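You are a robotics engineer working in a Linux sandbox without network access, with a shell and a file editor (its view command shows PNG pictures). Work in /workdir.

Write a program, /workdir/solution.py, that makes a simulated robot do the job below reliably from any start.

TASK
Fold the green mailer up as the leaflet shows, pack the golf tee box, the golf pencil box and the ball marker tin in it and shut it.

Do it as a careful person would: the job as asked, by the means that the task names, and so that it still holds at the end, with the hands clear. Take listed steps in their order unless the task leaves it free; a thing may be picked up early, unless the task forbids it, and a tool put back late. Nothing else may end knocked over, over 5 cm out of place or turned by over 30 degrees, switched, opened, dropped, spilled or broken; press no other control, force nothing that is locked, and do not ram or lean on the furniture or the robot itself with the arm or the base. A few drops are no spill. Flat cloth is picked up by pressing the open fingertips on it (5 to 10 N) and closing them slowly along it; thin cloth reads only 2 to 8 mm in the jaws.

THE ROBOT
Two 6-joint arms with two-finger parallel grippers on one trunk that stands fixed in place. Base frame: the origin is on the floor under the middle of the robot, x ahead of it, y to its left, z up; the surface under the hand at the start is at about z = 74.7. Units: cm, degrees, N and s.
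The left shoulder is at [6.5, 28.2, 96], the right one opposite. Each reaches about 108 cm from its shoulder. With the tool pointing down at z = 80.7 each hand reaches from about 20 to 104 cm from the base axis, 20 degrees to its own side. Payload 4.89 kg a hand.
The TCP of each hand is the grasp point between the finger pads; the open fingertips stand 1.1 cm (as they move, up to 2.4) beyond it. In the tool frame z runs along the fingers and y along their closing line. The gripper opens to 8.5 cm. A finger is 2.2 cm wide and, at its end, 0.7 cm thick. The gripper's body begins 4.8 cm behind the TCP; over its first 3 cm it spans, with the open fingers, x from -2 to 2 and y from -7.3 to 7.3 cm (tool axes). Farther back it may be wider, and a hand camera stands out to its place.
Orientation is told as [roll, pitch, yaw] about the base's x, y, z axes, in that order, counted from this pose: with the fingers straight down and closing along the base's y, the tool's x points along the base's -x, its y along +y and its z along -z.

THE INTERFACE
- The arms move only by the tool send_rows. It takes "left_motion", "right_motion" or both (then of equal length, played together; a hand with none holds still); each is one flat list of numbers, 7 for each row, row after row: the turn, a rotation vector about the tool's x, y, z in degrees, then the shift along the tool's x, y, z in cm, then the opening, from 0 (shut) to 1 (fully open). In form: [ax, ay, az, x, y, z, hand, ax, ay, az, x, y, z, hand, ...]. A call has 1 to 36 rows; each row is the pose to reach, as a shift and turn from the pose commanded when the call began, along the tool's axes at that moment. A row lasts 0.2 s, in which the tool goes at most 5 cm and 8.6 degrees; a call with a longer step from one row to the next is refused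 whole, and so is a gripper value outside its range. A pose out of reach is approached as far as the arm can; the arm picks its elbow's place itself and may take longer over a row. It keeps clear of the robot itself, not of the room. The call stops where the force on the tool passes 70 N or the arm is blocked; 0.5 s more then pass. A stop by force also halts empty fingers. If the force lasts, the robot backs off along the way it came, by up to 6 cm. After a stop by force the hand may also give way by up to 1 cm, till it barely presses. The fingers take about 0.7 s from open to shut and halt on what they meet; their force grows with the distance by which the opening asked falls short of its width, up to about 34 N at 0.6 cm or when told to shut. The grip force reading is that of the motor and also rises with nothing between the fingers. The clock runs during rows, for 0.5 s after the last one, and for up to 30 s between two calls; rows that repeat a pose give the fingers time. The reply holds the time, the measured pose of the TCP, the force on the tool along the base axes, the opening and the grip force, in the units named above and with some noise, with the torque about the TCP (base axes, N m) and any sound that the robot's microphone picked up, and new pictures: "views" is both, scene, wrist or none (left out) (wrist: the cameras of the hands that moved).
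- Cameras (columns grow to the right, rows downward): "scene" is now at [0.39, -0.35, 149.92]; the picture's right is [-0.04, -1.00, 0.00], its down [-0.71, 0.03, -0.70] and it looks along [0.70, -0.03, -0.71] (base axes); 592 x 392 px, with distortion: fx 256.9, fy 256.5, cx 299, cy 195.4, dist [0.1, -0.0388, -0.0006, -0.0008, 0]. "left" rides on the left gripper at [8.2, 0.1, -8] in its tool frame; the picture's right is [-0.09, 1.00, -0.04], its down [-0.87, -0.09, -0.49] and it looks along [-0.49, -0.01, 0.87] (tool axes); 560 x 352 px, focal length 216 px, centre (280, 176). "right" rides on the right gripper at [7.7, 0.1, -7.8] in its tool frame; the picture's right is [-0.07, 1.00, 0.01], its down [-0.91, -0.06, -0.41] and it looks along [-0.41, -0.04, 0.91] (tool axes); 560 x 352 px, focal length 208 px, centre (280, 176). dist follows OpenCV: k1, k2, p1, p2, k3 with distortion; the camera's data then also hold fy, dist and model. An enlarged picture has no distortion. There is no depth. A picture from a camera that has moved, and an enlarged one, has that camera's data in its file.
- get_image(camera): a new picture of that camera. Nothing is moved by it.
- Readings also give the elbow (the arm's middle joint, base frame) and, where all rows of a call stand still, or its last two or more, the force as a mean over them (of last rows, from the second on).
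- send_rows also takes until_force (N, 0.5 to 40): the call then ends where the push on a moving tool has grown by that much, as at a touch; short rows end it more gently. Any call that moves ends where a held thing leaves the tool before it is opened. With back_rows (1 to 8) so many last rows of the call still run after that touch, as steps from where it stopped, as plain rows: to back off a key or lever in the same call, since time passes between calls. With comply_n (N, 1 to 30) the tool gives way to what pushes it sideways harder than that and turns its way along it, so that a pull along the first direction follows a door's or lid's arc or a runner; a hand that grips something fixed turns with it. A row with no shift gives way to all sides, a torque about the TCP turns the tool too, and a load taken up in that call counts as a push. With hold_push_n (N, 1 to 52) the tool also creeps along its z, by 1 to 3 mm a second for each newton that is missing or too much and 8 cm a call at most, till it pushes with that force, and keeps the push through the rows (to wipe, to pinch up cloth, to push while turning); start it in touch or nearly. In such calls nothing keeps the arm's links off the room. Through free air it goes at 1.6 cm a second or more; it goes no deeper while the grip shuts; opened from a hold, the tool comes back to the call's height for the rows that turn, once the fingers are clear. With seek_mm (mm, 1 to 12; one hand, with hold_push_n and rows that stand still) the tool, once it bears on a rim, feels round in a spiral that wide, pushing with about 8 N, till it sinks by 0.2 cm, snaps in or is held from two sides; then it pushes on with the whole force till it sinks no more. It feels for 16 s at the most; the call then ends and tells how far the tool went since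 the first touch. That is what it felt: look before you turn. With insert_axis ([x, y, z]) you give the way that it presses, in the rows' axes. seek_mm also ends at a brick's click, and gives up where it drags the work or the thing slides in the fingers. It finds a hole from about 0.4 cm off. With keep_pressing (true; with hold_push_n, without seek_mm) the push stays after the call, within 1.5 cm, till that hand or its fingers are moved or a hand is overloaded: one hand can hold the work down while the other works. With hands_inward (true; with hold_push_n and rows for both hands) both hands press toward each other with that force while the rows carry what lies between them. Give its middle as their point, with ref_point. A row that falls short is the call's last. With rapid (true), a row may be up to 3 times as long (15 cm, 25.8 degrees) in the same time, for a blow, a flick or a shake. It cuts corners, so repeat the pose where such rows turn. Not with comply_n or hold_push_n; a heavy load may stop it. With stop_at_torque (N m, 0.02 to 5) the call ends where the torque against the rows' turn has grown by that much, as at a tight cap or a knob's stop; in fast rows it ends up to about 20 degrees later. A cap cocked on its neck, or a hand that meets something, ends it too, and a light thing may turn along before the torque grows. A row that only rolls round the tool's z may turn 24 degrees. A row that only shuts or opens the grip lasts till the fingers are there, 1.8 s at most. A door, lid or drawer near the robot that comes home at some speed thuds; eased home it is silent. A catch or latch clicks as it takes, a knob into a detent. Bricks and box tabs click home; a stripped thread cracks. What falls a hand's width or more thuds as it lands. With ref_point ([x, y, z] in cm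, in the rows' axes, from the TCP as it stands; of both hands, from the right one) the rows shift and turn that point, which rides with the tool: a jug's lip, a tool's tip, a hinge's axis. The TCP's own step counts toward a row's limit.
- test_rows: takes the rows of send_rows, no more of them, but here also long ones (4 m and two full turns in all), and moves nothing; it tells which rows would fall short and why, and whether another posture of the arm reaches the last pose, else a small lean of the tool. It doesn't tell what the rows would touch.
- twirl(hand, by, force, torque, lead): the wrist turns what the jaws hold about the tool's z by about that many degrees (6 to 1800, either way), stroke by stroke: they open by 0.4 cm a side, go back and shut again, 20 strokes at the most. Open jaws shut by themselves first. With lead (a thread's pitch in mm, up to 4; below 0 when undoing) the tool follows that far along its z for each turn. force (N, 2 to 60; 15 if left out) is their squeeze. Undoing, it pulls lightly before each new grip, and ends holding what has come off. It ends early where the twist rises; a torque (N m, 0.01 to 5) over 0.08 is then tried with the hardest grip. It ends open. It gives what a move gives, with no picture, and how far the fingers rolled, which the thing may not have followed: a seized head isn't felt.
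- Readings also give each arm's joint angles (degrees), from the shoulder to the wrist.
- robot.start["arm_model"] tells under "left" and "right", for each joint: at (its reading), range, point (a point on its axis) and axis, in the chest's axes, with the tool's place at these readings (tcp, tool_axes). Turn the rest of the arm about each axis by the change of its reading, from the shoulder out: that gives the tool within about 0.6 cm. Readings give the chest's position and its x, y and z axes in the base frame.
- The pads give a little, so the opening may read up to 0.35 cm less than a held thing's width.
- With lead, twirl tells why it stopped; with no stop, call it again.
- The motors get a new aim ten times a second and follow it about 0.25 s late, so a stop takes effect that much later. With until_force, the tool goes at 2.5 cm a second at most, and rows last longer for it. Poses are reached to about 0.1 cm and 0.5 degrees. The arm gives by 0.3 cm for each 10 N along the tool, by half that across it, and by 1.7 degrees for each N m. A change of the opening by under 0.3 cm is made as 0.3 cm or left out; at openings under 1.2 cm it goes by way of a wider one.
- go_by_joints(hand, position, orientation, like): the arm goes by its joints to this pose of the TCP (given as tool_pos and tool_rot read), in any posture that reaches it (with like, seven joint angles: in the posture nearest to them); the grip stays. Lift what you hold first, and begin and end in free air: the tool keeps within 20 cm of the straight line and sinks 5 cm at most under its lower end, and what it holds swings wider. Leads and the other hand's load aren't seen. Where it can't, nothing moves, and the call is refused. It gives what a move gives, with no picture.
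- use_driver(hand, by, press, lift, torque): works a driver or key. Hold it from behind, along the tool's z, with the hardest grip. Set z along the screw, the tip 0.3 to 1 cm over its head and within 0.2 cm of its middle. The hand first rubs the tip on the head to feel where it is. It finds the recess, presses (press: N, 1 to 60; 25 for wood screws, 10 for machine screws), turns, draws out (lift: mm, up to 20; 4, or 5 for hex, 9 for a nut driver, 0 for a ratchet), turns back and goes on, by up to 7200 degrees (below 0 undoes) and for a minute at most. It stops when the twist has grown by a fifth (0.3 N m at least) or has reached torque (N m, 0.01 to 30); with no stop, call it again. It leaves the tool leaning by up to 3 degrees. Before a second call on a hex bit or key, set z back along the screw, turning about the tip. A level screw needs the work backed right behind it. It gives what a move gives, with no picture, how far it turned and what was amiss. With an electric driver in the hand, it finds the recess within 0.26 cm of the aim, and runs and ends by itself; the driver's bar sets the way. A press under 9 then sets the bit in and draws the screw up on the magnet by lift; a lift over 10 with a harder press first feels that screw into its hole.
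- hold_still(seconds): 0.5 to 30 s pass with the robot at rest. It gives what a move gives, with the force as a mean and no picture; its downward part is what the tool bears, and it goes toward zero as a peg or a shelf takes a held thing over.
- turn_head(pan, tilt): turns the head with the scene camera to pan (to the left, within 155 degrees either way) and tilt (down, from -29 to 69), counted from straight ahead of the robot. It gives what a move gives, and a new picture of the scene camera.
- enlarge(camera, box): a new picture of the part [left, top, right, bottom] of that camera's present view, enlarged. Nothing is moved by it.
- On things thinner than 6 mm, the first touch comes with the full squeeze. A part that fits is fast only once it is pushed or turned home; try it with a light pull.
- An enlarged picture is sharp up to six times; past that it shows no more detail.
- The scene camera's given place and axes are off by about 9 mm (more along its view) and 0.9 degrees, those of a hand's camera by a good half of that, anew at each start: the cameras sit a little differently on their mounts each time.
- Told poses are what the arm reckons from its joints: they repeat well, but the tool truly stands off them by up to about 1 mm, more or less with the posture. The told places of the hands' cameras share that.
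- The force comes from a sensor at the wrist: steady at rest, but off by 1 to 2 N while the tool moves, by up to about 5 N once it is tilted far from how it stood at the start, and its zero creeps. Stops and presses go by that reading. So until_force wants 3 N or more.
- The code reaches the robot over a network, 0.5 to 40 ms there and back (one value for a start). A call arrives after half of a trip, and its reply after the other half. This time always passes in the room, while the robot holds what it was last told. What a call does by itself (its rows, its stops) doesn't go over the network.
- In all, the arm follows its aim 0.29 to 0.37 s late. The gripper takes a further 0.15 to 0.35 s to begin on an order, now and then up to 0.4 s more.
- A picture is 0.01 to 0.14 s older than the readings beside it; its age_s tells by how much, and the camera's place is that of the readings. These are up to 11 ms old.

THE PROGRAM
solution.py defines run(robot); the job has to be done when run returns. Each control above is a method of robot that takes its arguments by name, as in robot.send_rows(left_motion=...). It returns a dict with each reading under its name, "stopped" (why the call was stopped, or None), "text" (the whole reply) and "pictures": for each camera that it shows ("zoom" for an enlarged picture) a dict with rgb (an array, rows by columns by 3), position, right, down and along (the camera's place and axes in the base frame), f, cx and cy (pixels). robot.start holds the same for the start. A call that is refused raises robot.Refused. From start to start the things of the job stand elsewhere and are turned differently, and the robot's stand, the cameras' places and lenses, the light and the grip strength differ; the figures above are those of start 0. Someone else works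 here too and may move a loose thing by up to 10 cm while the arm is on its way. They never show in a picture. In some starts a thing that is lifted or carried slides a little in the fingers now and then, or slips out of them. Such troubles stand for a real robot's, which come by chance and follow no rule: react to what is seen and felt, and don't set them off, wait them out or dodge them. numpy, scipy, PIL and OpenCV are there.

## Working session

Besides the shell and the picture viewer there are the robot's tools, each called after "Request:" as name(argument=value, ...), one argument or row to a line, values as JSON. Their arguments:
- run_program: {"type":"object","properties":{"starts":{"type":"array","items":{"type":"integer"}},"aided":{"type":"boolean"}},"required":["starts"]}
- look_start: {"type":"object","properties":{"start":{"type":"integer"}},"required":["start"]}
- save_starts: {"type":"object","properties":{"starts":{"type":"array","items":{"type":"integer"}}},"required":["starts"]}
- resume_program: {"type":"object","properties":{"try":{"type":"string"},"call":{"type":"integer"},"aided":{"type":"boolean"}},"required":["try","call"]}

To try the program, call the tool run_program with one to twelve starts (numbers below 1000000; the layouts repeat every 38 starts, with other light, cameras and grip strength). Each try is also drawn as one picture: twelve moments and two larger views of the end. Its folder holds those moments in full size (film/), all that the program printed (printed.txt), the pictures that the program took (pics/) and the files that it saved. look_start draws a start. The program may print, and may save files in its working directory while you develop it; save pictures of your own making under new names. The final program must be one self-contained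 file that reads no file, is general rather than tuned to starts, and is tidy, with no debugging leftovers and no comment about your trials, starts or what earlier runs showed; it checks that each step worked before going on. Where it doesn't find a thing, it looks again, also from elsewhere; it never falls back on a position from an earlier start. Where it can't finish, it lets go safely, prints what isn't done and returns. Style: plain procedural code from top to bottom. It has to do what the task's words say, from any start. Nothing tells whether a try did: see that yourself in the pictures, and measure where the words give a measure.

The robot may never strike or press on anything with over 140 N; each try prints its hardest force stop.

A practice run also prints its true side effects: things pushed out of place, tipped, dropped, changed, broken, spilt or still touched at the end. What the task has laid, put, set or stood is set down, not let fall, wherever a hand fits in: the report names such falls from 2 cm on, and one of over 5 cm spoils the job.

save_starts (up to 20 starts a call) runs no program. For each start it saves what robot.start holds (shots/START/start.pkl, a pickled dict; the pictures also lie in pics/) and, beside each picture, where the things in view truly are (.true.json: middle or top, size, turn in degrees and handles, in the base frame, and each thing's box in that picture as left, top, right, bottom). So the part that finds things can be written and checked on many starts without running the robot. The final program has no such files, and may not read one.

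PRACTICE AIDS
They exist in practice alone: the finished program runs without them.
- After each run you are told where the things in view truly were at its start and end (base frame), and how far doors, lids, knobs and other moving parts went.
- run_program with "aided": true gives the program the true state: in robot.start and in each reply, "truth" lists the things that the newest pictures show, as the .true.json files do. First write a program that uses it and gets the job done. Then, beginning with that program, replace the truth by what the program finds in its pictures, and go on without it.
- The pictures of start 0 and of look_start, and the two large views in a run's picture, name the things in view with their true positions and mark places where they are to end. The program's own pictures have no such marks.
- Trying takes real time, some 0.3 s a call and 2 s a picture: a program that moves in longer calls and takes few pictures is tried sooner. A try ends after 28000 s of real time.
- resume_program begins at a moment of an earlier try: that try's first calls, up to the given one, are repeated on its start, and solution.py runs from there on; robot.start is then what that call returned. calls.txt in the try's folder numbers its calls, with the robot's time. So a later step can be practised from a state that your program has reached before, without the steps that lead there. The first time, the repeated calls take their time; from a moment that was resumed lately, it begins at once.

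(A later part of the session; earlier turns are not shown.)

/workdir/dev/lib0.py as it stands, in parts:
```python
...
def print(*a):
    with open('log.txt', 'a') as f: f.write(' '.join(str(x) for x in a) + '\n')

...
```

View /workdir/pics/s.png

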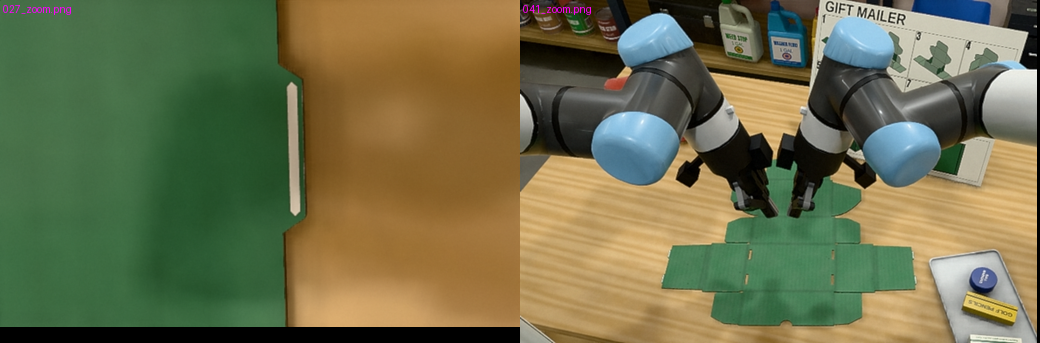

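```bash
cd /workdir/dev && cat > util.py <<'EOF'
import json, numpy as np, cv2, glob
from PIL import Image
np.set_printoptions(precision=2, suppress=True, linewidth=200)
def load(f):
    c = {k: (np.array(v) if isinstance(v, list) else v) for k, v in json.load(open(f[:-4]+'.json')).items()}
    c['rgb'] = np.array(Image.open(f).convert('RGB')); return c
EOF
cat > rect.py <<'EOF'
from util import *
fs = sorted(glob.glob('/workdir/runs/012_start19/pics/*zoom.png'))
a = np.radians(-79); B = np.array([[np.cos(a), -np.sin(a), 0], [np.sin(a), np.cos(a), 0], [0, 0, 1]]); O = np.array([48.4, 21.2, 75.1])
out = []
for f, (u0, u1, v0, v1) in zip(fs, [(-18, 2, -14, 1), (-18, 2, 2, 17), (-18, 2, 16, 31), (-27, -7, -7.5, 7.5)]):
    c = load(f); k = 40
    U, V = np.meshgrid(np.arange(u0, u1, 1/k), np.arange(v1, v0, -1/k))
    X = O + np.stack([U, V, 0*U], -1) @ B.T - c['position']; z = X @ c['along']
    im = cv2.remap(c['rgb'], (c['cx']+c['f']*(X@c['right'])/z).astype('f4'), (c['cy']+c['f']*(X@c['down'])/z).astype('f4'), cv2.INTER_CUBIC)
    m = ((im[..., 1].astype(int)-im[..., 0]) > 0).astype('u1')
    cs, _ = cv2.findContours(m, cv2.RETR_LIST, cv2.CHAIN_APPROX_NONE)
    for q in cs:
        if cv2.contourArea(q) > 300:
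            p = cv2.approxPolyDP(q, 2.5, True)[:, 0]; print(' '.join('(%.2f,%.2f)' % (u0+x/k, v1-y/k) for x, y in p))
    print()
    im = np.clip(im*1.5, 0, 255).astype('u1'); out.append(im)
Image.fromarray(np.vstack([np.hstack([out[2], out[1]]), np.hstack([out[3], out[0]])])).save('/workdir/pics/s.png')
EOF
python3 rect.py
```

```text
(-8.50,-1.73) (-8.25,-1.75) (-8.18,-1.90) (-8.18,-3.97) (-8.25,-4.08) (-8.57,-4.08) (-8.65,-3.97) (-8.68,-2.10) (-8.65,-1.80)
(-18.00,1.00) (-18.00,-5.30) (-16.38,-5.33) (-16.23,-5.72) (-9.85,-5.75) (-9.15,-5.58) (-8.80,-5.70) (-8.85,-5.88) (-13.43,-5.90) (-13.85,-6.35) (-13.75,-11.03) (-11.35,-12.35) (-8.85,-12.50) (-8.68,-12.70) (-1.45,-12.68) (-1.12,-12.00) (-0.85,-11.75) (-0.35,-11.60) (0.25,-11.75) (0.62,-12.15) (0.82,-12.65) (1.98,-12.65) (1.98,1.00)

(-13.57,17.00) (-12.20,15.40) (-11.07,14.45) (-9.95,13.78) (-8.90,13.43) (-8.10,13.32) (-8.03,13.18) (-8.57,13.12) (-8.90,12.80) (-11.40,12.60) (-13.80,11.20) (-13.75,6.50) (-13.32,6.10) (-8.78,6.15) (-8.72,6.03) (-9.00,5.88) (-9.53,6.00) (-12.75,6.03) (-16.18,5.93) (-16.23,5.60) (-16.32,5.53) (-18.00,5.47) (-18.00,2.05) (-8.53,2.07) (-8.50,4.38) (-8.10,4.32) (-8.07,2.07) (1.98,2.07) (1.98,17.00)

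(1.98,30.65) (-5.35,30.60) (-6.10,30.43) (-6.68,30.05) (-7.20,29.35) (-7.38,28.68) (-7.38,24.20) (-7.90,23.95) (-7.95,23.40) (-13.70,21.25) (-14.10,21.02) (-14.07,18.02) (-12.45,16.02) (1.98,16.02)

(-8.65,-1.57) (-8.25,-1.65) (-8.25,-3.82) (-8.32,-3.90) (-8.70,-3.85) (-8.73,-1.75)
(-8.35,4.28) (-8.27,2.05) (-8.35,1.95) (-8.62,1.92) (-8.75,2.12) (-8.75,4.12) (-8.62,4.28)
(-7.02,6.62) (-14.03,6.60) (-13.95,6.35) (-13.60,6.03) (-9.07,6.08) (-8.95,5.92) (-9.20,5.80) (-9.88,5.95) (-16.40,5.83) (-16.48,5.47) (-16.60,5.40) (-24.00,5.05) (-24.02,4.10) (-24.27,3.88) (-24.12,3.70) (-24.12,2.20) (-24.27,2.12) (-24.00,1.88) (-23.98,-1.75) (-24.25,-2.00) (-24.07,-2.10) (-24.07,-3.65) (-24.23,-3.72) (-23.98,-3.95) (-23.93,-4.90) (-16.48,-5.15) (-16.38,-5.55) (-9.90,-5.57) (-9.15,-5.43) (-8.88,-5.53) (-8.93,-5.70) (-13.53,-5.72) (-13.65,-5.85) (-8.18,-5.85) (-7.02,4.33)
```

View /workdir/pics/s.png

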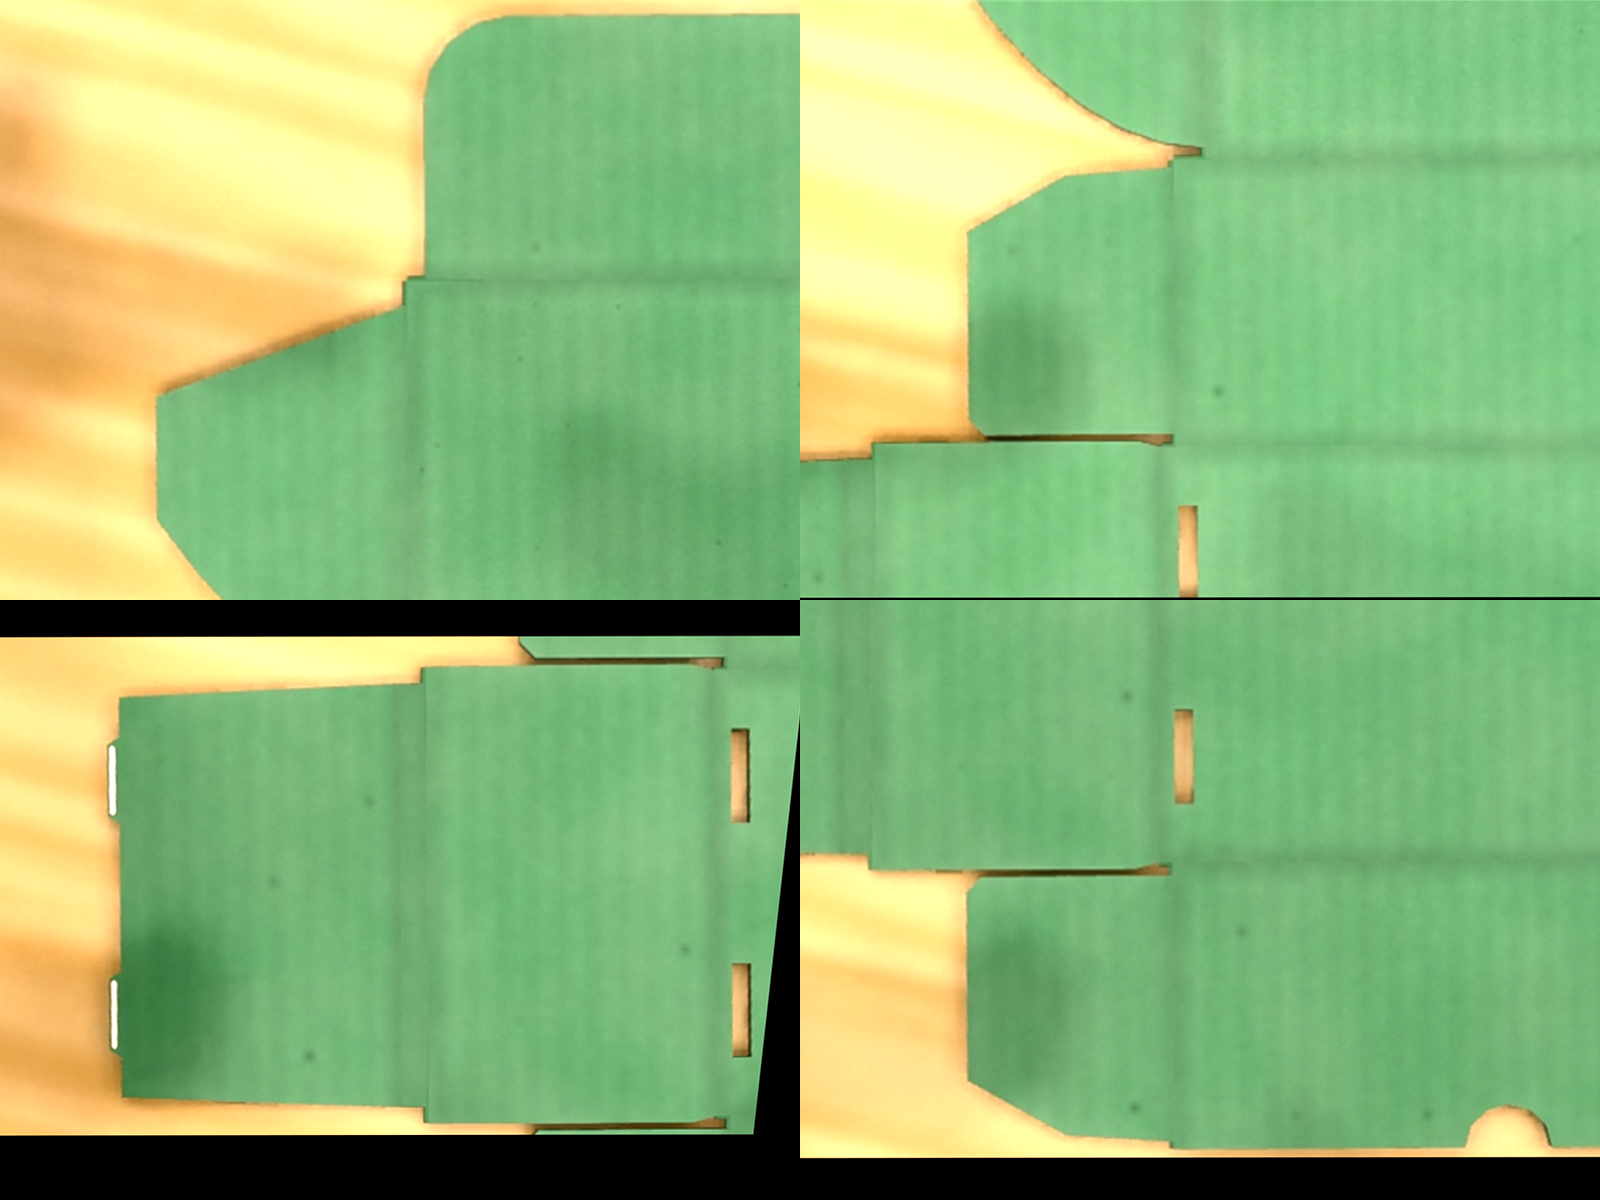

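```bash
cd /workdir/dev
cat > geom.py <<'EOF'
import numpy as np, cv2
from scipy.spatial.transform import Rotation as Rot
np.set_printoptions(precision=2, suppress=True, linewidth=200)
def rv(v): return Rot.from_rotvec(np.radians(np.asarray(v, float))).as_matrix()
def rz(a): return rv([0, 0, a])
def tip_len(w): return np.sqrt(5.715**2 - (w/2 - 0.544)**2) - 3.25
def sym(h): return h + [(-u, v) for u, v in h[::-1]]
PAN = {'base': (None, None, None, sym([(8.83, -5.65), (8.83, 5.65)])),
 'front': ('base', (0, -5.65), (-1, 0), sym([(8.5, -12.92), (8.5, -5.65)])),
 'back': ('base', (0, 5.65), (1, 0), sym([(8.5, 5.65), (8.5, 12.93)])),
 'lid': ('back', (0, 12.93), (1, 0), sym([(7.7, 12.93), (7.7, 23.9)])),
 'tuck': ('lid', (0, 23.9), (1, 0), sym([(7.17, 23.9), (7.17, 28.4), (6.5, 29.9), (5.1, 30.45)]))}
for n, s in (('L', -1), ('R', 1)):
    m = lambda pts, t=1: [(s*u, t*v) for u, v in pts]
    ear = [(8.5, 6.03), (13.1, 6.03), (13.5, 6.43), (13.5, 11.15), (11.05, 12.5), (8.5, 12.68)]
    PAN[n+'fe'] = ('front', (s*8.5, 0), (0, -s), m(ear, -1)); PAN[n+'be'] = ('back', (s*8.5, 0), (0, -s), m(ear))
    PAN[n+'out'] = ('base', (s*8.83, 0), (0, -s), m([(8.83, -5.73), (16.13, -5.73), (16.13, 5.73), (8.83, 5.73)]))
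    PAN[n+'top'] = (n+'out', (s*16.13, 0), (0, -s), m([(16.13, -5.3), (16.81, -5.3), (16.81, 5.3), (16.13, 5.3)]))
    PAN[n+'in'] = (n+'top', (s*16.81, 0), (0, -s), m([(16.81, -5.3), (23.7, -4.98), (23.7, 4.98), (16.81, 5.3)]))
    PAN[n+'wing'] = ('lid', (s*7.7, 0), (0, -s), m([(7.7, 13.15), (8.65, 13.27), (9.7, 13.62), (10.8, 14.3), (11.95, 15.25), (13.3, 16.85), (13.86, 17.9), (13.86, 21.0), (7.7, 23.25)]))
def frames(A):
    F = {}
    for n, (par, h, ax, _) in PAN.items():
        if par is None: F[n] = (np.eye(3), np.zeros(3)); continue
        R = rv(np.r_[ax, 0]*A.get(n, 0)); h = np.r_[h, .15]; Rp, tp = F[par]
        F[n] = (Rp @ R, Rp @ (h - R @ h) + tp)
    return F
SAMP = {}
for n, (_, _, _, poly) in PAN.items():
    q = np.array(poly, 'f4'); pts = [(u, v) for u in np.arange(q[:, 0].min(), q[:, 0].max(), .35) for v in np.arange(q[:, 1].min(), q[:, 1].max(), .35) if cv2.pointPolygonTest(q, (float(u), float(v)), False) >= 0]
    for a, b in zip(q, np.roll(q, -1, 0)): pts += list(np.linspace(a, b, int(np.linalg.norm(a-b)/.2)+2))
    SAMP[n] = np.c_[np.array(pts), np.full(len(pts), .15)]
def prims(w):
    """name, kind, data in the tool frame"""
    t = tip_len(w); out = []
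    for s in (-1, 1):
        fp = np.array([w/2+.73, t-4.45]); d = fp-[1.27, -7.69]; a = np.arctan2(d[1], d[0]) - np.arctan2(4.35, 3.706)
        el = np.array([3.06, -8.33]) + np.array([[np.cos(a), -np.sin(a)], [np.sin(a), np.cos(a)]]) @ [3.4, -.9]; cj = fp+[1.79, -.64]
        Y = lambda p: np.array([s*p[0], p[1]])
        out += [('pad', 'box', (np.array([0, s*(w/2+.35), t-1.9]), np.array([1.1, .35, 1.9]))),
                ('fing', 'box', (np.array([0, s*(w/2+.95), t-2.6]), np.array([.75, .35, 1.9]))),
                ('foll', 'link', (Y(fp), Y(cj), .6, 1.35)), ('coup', 'link', (Y(cj), Y(el), .6, 1.3)),
                ('driv', 'link', (Y(el), Y([3.06, -8.33]), .6, .7)), ('spring', 'link', (Y(fp), Y([1.27, -7.69]), .6, 1.95))]
    out += [('palm', 'link', (np.array([-1.2, -7.8]), np.array([1.2, -7.8]), 3.0, 1.95)),
            ('body', 'cyl', (-30, -10.3, 3.9)), ('sbox', 'box', (np.array([-4.4, 0, -11]), np.array([.95, 1.5, 2.2]))),
            ('cam', 'cap', (np.array([8.8, 0, -9.5]), np.array([8.8, 0, -9.6]), 2.2)), ('brk', 'cap', (np.array([4, 0, -12.5]), np.array([8, 0, -10.3]), .7))]
    return out
def segd(P, a, b):
    t = np.clip((P-a) @ (b-a)/max(1e-9, (b-a) @ (b-a)), 0, 1); return np.linalg.norm(P-a-t[:, None]*(b-a), axis=1)
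def sd(kind, d, P):
    if kind == 'cap': return segd(P, d[0], d[1])-d[2]
    if kind == 'box': q = np.abs(P-d[0])-d[1]
    if kind == 'link': q = np.c_[segd(P[:, 1:], d[0], d[1])-d[2], np.abs(P[:, 0])-d[3]]
    if kind == 'cyl': q = np.c_[np.hypot(P[:, 0], P[:, 1])-d[2], np.abs(P[:, 2]-(d[0]+d[1])/2)-(d[1]-d[0])/2]
    return np.linalg.norm(np.maximum(q, 0), axis=1)+np.minimum(q.max(1), 0)
_C = {}
def cloud(w):
    w = round(w, 1)
    if w not in _C:
        G = np.stack(np.meshgrid(np.arange(-6.05, 11.5, .55), np.arange(-7.7, 7.8, .35), np.arange(tip_len(w), -30, -.5)), -1).reshape(-1, 3)
        d = np.min([sd(k, x, G) for _, k, x in prims(w)], 0); _C[w] = G[(d < .08) & (d > -.45)]
    return _C[w]
def clear(pose, A, lim=1.0, other=None, extra={}):
    """pose=(tcp,R,w) in the box frame"""
    p, R, w = pose; F = frames(A); pr = prims(w); out = []
    sets = {n: SAMP[n] @ F[n][0].T + F[n][1] for n in PAN}; sets.update(extra)
    if other is not None: sets['HAND'] = cloud(other[2]) @ other[1].T + other[0]
    for n, X in sets.items():
        P = (X-p) @ R; d = sorted((sd(k, x, P).min()-.15, m) for m, k, x in pr)
        if d[0][0] < (lim if n != 'HAND' else 3):
            nx = [e for e in d if e[1] not in ('pad', 'fing')][0]
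            out.append('%s:%s %.1f' % (n, d[0][1], d[0][0]) + (' (%s %.1f)' % nx[::-1] if nx[0] < lim and nx != d[0] else ''))
    c = cloud(w); z = (c[c[:, 2] < -2] @ R.T + p)[:, 2].min()
    if z < 2: out.append('TABLE %.1f' % z)
    return '; '.join(out)
# arm: returns joint angles and link points for a world pose (usual posture)
def ik(hand, p, R):
    s = 1 if hand == 'left' else -1; M = np.diag([1, s, 1.]); p = M @ p; z = M @ R[:, 2]; x = M @ R[:, 0]
    w2 = p - 24.2*z; base = np.array([6, 42, 96.]); d = w2-base; r = np.hypot(d[0], d[1])
    if r < 13.4: return None
    az = np.arctan2(d[1], d[0]) + np.arcsin(13.33/r); e = np.array([np.cos(az), np.sin(az), 0]); n = np.array([-np.sin(az), np.cos(az), 0])
    a5 = np.cross(z, n); a5 /= np.linalg.norm(a5); w1 = w2-9.97*a5; q = w1-base; a, b = q @ e, q[2]; D = np.hypot(a, b)
    if D > 81.7: return None
    el = np.arccos(np.clip((D*D-42.5**2-39.22**2)/(2*42.5*39.22), -1, 1)); sh = np.arctan2(a, b)-np.arctan2(39.22*np.sin(el), 42.5+39.22*np.cos(el))
    j4 = sh+el+np.arctan2(a5[2], a5 @ e); j5 = np.arccos(z @ n); j6 = np.arctan2(np.cross(-a5, x) @ -z, -a5 @ x)
    E = base+42.5*(np.sin(sh)*e+[0, 0, np.cos(sh)])
    return np.degrees([-az, sh, el, j4, j5, j6]), [M @ v for v in (base-13.8*n, E-13.8*n, E, w1+12.7*n, w1+15*n, w1, w1-2*a5, w2)], D
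if __name__ == '__main__':
    D = np.diag([-1., 1, -1]); E = lambda a: Rot.from_euler('xyz', a, degrees=True).as_matrix() @ D
    print(ik('left', np.array([32.84, 22.27, 78.47]), E([-0.1, 0.1, -78.8]))[0], [12.6, 5.6, 149.6, 155.2, 90.1, -66.2])
    print(ik('right', np.array([49.17, 16.88, 77.76]), E([0.0, 34.8, -78.9]))[0], [32.7, 44.3, 98.5, 157.2, 57.9, 115.8])
    from util import *
    fs = sorted(glob.glob('/workdir/runs/003_start19/pics/*zoom.png')); ims = []
    for f, w, roll in zip(fs, (0, 0, 8.5), (0, 90, 0)):
        c = load(f); p = np.array([45., 15., 100.]); a = p-c['position']; a /= np.linalg.norm(a); y = np.cross([0, 0, 1], a); y /= np.linalg.norm(y)
        R = np.c_[-a, y, np.cross(-a, y)] @ rz(roll); X = cloud(w) @ R.T + p - c['position']; z = X @ c['along']
        uv = np.c_[c['cx']+c['f']*(X@c['right'])/z, c['cy']+c['f']*(X@c['down'])/z]; im = np.clip(c['rgb']*1.8, 0, 255).astype('u1')
        dark = cv2.blur((c['rgb'].max(2).astype(int)-c['rgb'].min(2) < 22).astype('f4'), (3, 3))
        sc = lambda o: dark[np.clip(uv[:, 1]+o[1], 0, 390).astype(int), np.clip(uv[:, 0]+o[0], 0, 590).astype(int)][cloud(w)[:, 2] > -11].sum()
        o = max([(i, j) for i in range(-40, 40, 2) for j in range(-40, 40, 2)], key=sc)
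        for x, y in uv+o: cv2.circle(im, (int(x), int(y)), 0, (255, 0, 0))
        ims.append(im[:390, 40:500])
    Image.fromarray(np.hstack(ims)).save('/workdir/pics/s.png')
EOF
python3 geom.py
```

```text
[ 12.77   5.63 149.57 155.06  89.95 -66.03] [12.6, 5.6, 149.6, 155.2, 90.1, -66.2]
[ 32.75  44.33  98.48 157.19 122.04 115.8 ] [32.7, 44.3, 98.5, 157.2, 57.9, 115.8]
```

View /workdir/pics/s.png

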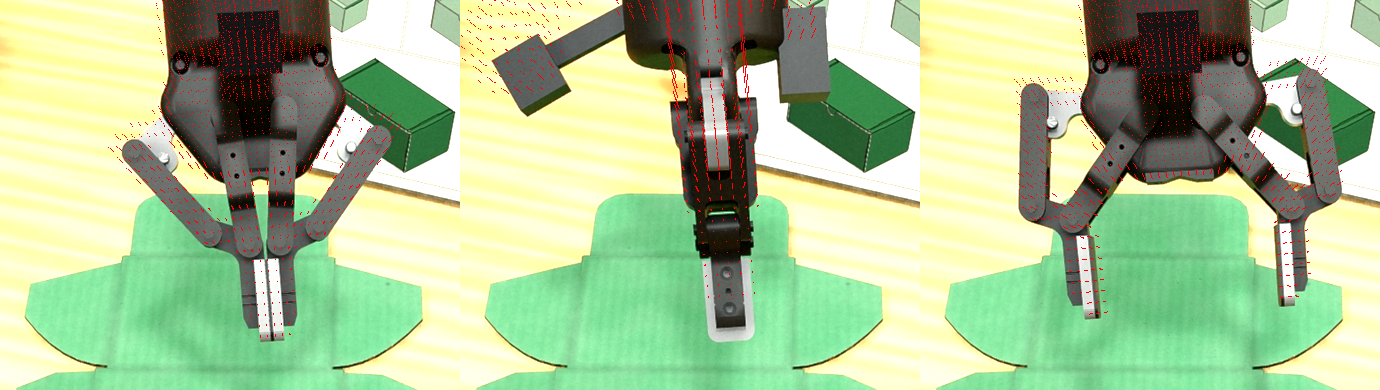

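```bash
cd /workdir; ls; ls dev runs; cat dev/lib0.py
```

```text
__pycache__
dev
pics
runs
shots
solution.py
start0
stats.py
dev:
e1.py
e2.py
e3.py
e4.py
e5.py
geom.py
last.sh
lib0.py
mk.sh
rect.py
sheet.py
util.py

runs:
002_start0
003_start19
004_start19
005_start19
006_start19
007_start19
008_start19
009_start2
010_start2
011_start2
012_start19
import numpy as np, json, cv2
from scipy.spatial.transform import Rotation as Rot, Slerp
np.set_printoptions(precision=2, suppress=True, linewidth=200)
DOWN = np.diag([-1.0, 1.0, -1.0])
HANDS = ('left', 'right')
S = {}

def rv(v): return Rot.from_rotvec(np.radians(np.asarray(v, float))).as_matrix()
def rz(a): return rv([0, 0, a])
def tip_len(w): return 1.1 + np.sqrt(5.715**2 - (w/2 - 0.544)**2) - 4.35

def measured(h, r=None):
    r = r or S['last']
    return np.array(r[h+'_tool_pos']), Rot.from_euler('xyz', r[h+'_tool_rot'], degrees=True).as_matrix() @ DOWN

def init(robot):
    S['robot'] = robot; S['last'] = robot.start; S['T'] = {}
    for h in HANDS:
        p, R = measured(h)
        S[h] = (p, R, min(8.5, max(0, robot.start[h+'_grip_width'])))
    note(robot.start)

def note(r):
    for t in r.get('truth') or []:
        S['T'][t['name'].replace('green mailer ', '')] = t
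    S['fresh'] = [t['name'].replace('green mailer ', '') for t in r.get('truth') or []]

def box_from_truth():
    m = S['T']['green mailer']; c = np.array(m['centre'])
    S['B'] = rz(m['yaw']); S['O'] = np.array([c[0], c[1], m['foot_top_z'][0]])

def short(n): return ''.join(w[0] for w in n.split()).upper()
def show(tag=''):
    r = S['last']; B = S['B']; O = S['O']
    s = '%s t=%.0f' % (tag, r['time'])
    for h in HANDS:
        p, R = measured(h); w = r[h+'_grip_width']
        s += ' %s%s w%.2f F%s' % (h[0].upper(), (p + R[:, 2]*tip_len(w) - O) @ B, w, np.round(np.array(r[h+'_contact_force']) @ B, 1))
    m = S['T'].get('green mailer')
    if m: s += ' M%s %.0f t%s' % (np.round((np.array(m['centre']) - O) @ B, 1), m['yaw'], m['tilt'])
    s += ' ' + ' '.join('%s=%.0f' % (short(n), S['T'][n]['now']) for n in S['fresh'] if abs(S['T'][n].get('now', 0)) > 0.5)
    if r.get('stopped'): s += ' STOP:' + str(r['stopped'])[:60]
    for l in r['text'].split('\n'):
        if 'sound' in l or 'short' in l or 'hear' in l: s += ' |' + l[:150]
    print(' '.join(s.split()))

def ori(close_az, lean_az=0, lean=0):
    """box frame; tool y along azimuth close_az; the wrist leans toward azimuth lean_az"""
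    a = np.radians(lean_az)
    return rv(lean*np.array([-np.sin(a), np.cos(a), 0])) @ rz(close_az - 90) @ DOWN

def P(tip, R, w, off=(0, 0, 0)):
    Rw = S['B'] @ R
    return (S['O'] + S['B'] @ np.asarray(tip, float) - Rw @ (np.array([0, 0, tip_len(w)]) + off), Rw, w)

def move(left=None, right=None, step=3.0, turn=8.0, **kw):
    paths = {h: ([p] if isinstance(p, tuple) else list(p)) for h, p in (('left', left), ('right', right)) if p is not None}
    n = max(len(p) for p in paths.values())
    dense = {h: [] for h in paths}
    prev = {h: S[h] for h in paths}
    for i in range(n):
        nxt = {h: p[min(i, len(p)-1)] for h, p in paths.items()}
        k = 1; dr = {}
        for h in paths:
            dr[h] = Rot.from_matrix(prev[h][1].T @ nxt[h][1]).as_rotvec(degrees=True)
            k = max(k, int(np.ceil(np.linalg.norm(nxt[h][0]-prev[h][0])/step - 1e-6)), int(np.ceil(np.linalg.norm(dr[h])/turn - 1e-6)))
        for h in paths:
            for j in range(1, k+1):
                f = j/k
                dense[h].append((prev[h][0]*(1-f)+nxt[h][0]*f, prev[h][1] @ rv(dr[h]*f), nxt[h][2]))
        prev = nxt
    total = len(next(iter(dense.values())))
    for a in range(0, total, 36):
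        args = {}
        for h in paths:
            p0, R0, _ = S[h]; rows = []
            for p, R, w in dense[h][a:a+36]:
                rows += list(Rot.from_matrix(R0.T @ R).as_rotvec(degrees=True)) + list(R0.T @ (p-p0)) + [min(1, max(0, w/8.5))]
            args[h+'_motion'] = [float(x) for x in rows]
        r = S['robot'].send_rows(**args, **kw)
        S['last'] = r; note(r)
        for h in paths:
            S[h] = dense[h][a:a+36][-1]
            if r['stopped'] or 'hold_push_n' in kw or 'comply_n' in kw or np.linalg.norm(measured(h)[0]-S[h][0]) > 1.5:
                S[h] = (*measured(h), S[h][2])
        if r['stopped']: break
    return r

def wait(t):
    r = S['robot'].hold_still(seconds=t); S['last'] = r; note(r); return r

def project(cam, X):
    d = np.asarray(X) - cam['position']; z = d @ cam['along']
    x, y = d @ cam['right']/z, d @ cam['down']/z
    if 'dist' in cam:
        k = cam['dist']; r2 = x*x+y*y; g = 1+k[0]*r2+k[1]*r2*r2
        x, y = x*g, y*g
    return np.array([cam['cx']+cam['f']*x, cam['cy']+cam.get('fy', cam['f'])*y]), z

def snap(at=(0, 0, 3), half=18, cam='scene'):
    if cam != 'scene' or 'scam' not in S:
        c = S['robot'].get_image(camera=cam)['pictures'][cam]
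        if cam == 'scene': S['scam'] = c
    else: c = S['scam']
    (x, y), z = project(c, S['O'] + S['B'] @ np.asarray(at, float)); d = half*c['f']/z
    H, W = c['rgb'].shape[:2]
    r = S['robot'].enlarge(camera=cam, box=[int(max(0, x-d)), int(max(0, y-d*.66)), int(min(W, x+d)), int(min(H, y+d*.66))]); note(r)
    return r['pictures']['zoom']

def print(*a):
    with open('log.txt', 'a') as f: f.write(' '.join(str(x) for x in a) + '\n')

def tip_now(h, off=(0, 0, 0)):
    p, R = measured(h)
    return (p + R @ (np.array([0, 0, tip_len(S[h][2])]) + off) - S['O']) @ S['B']
```

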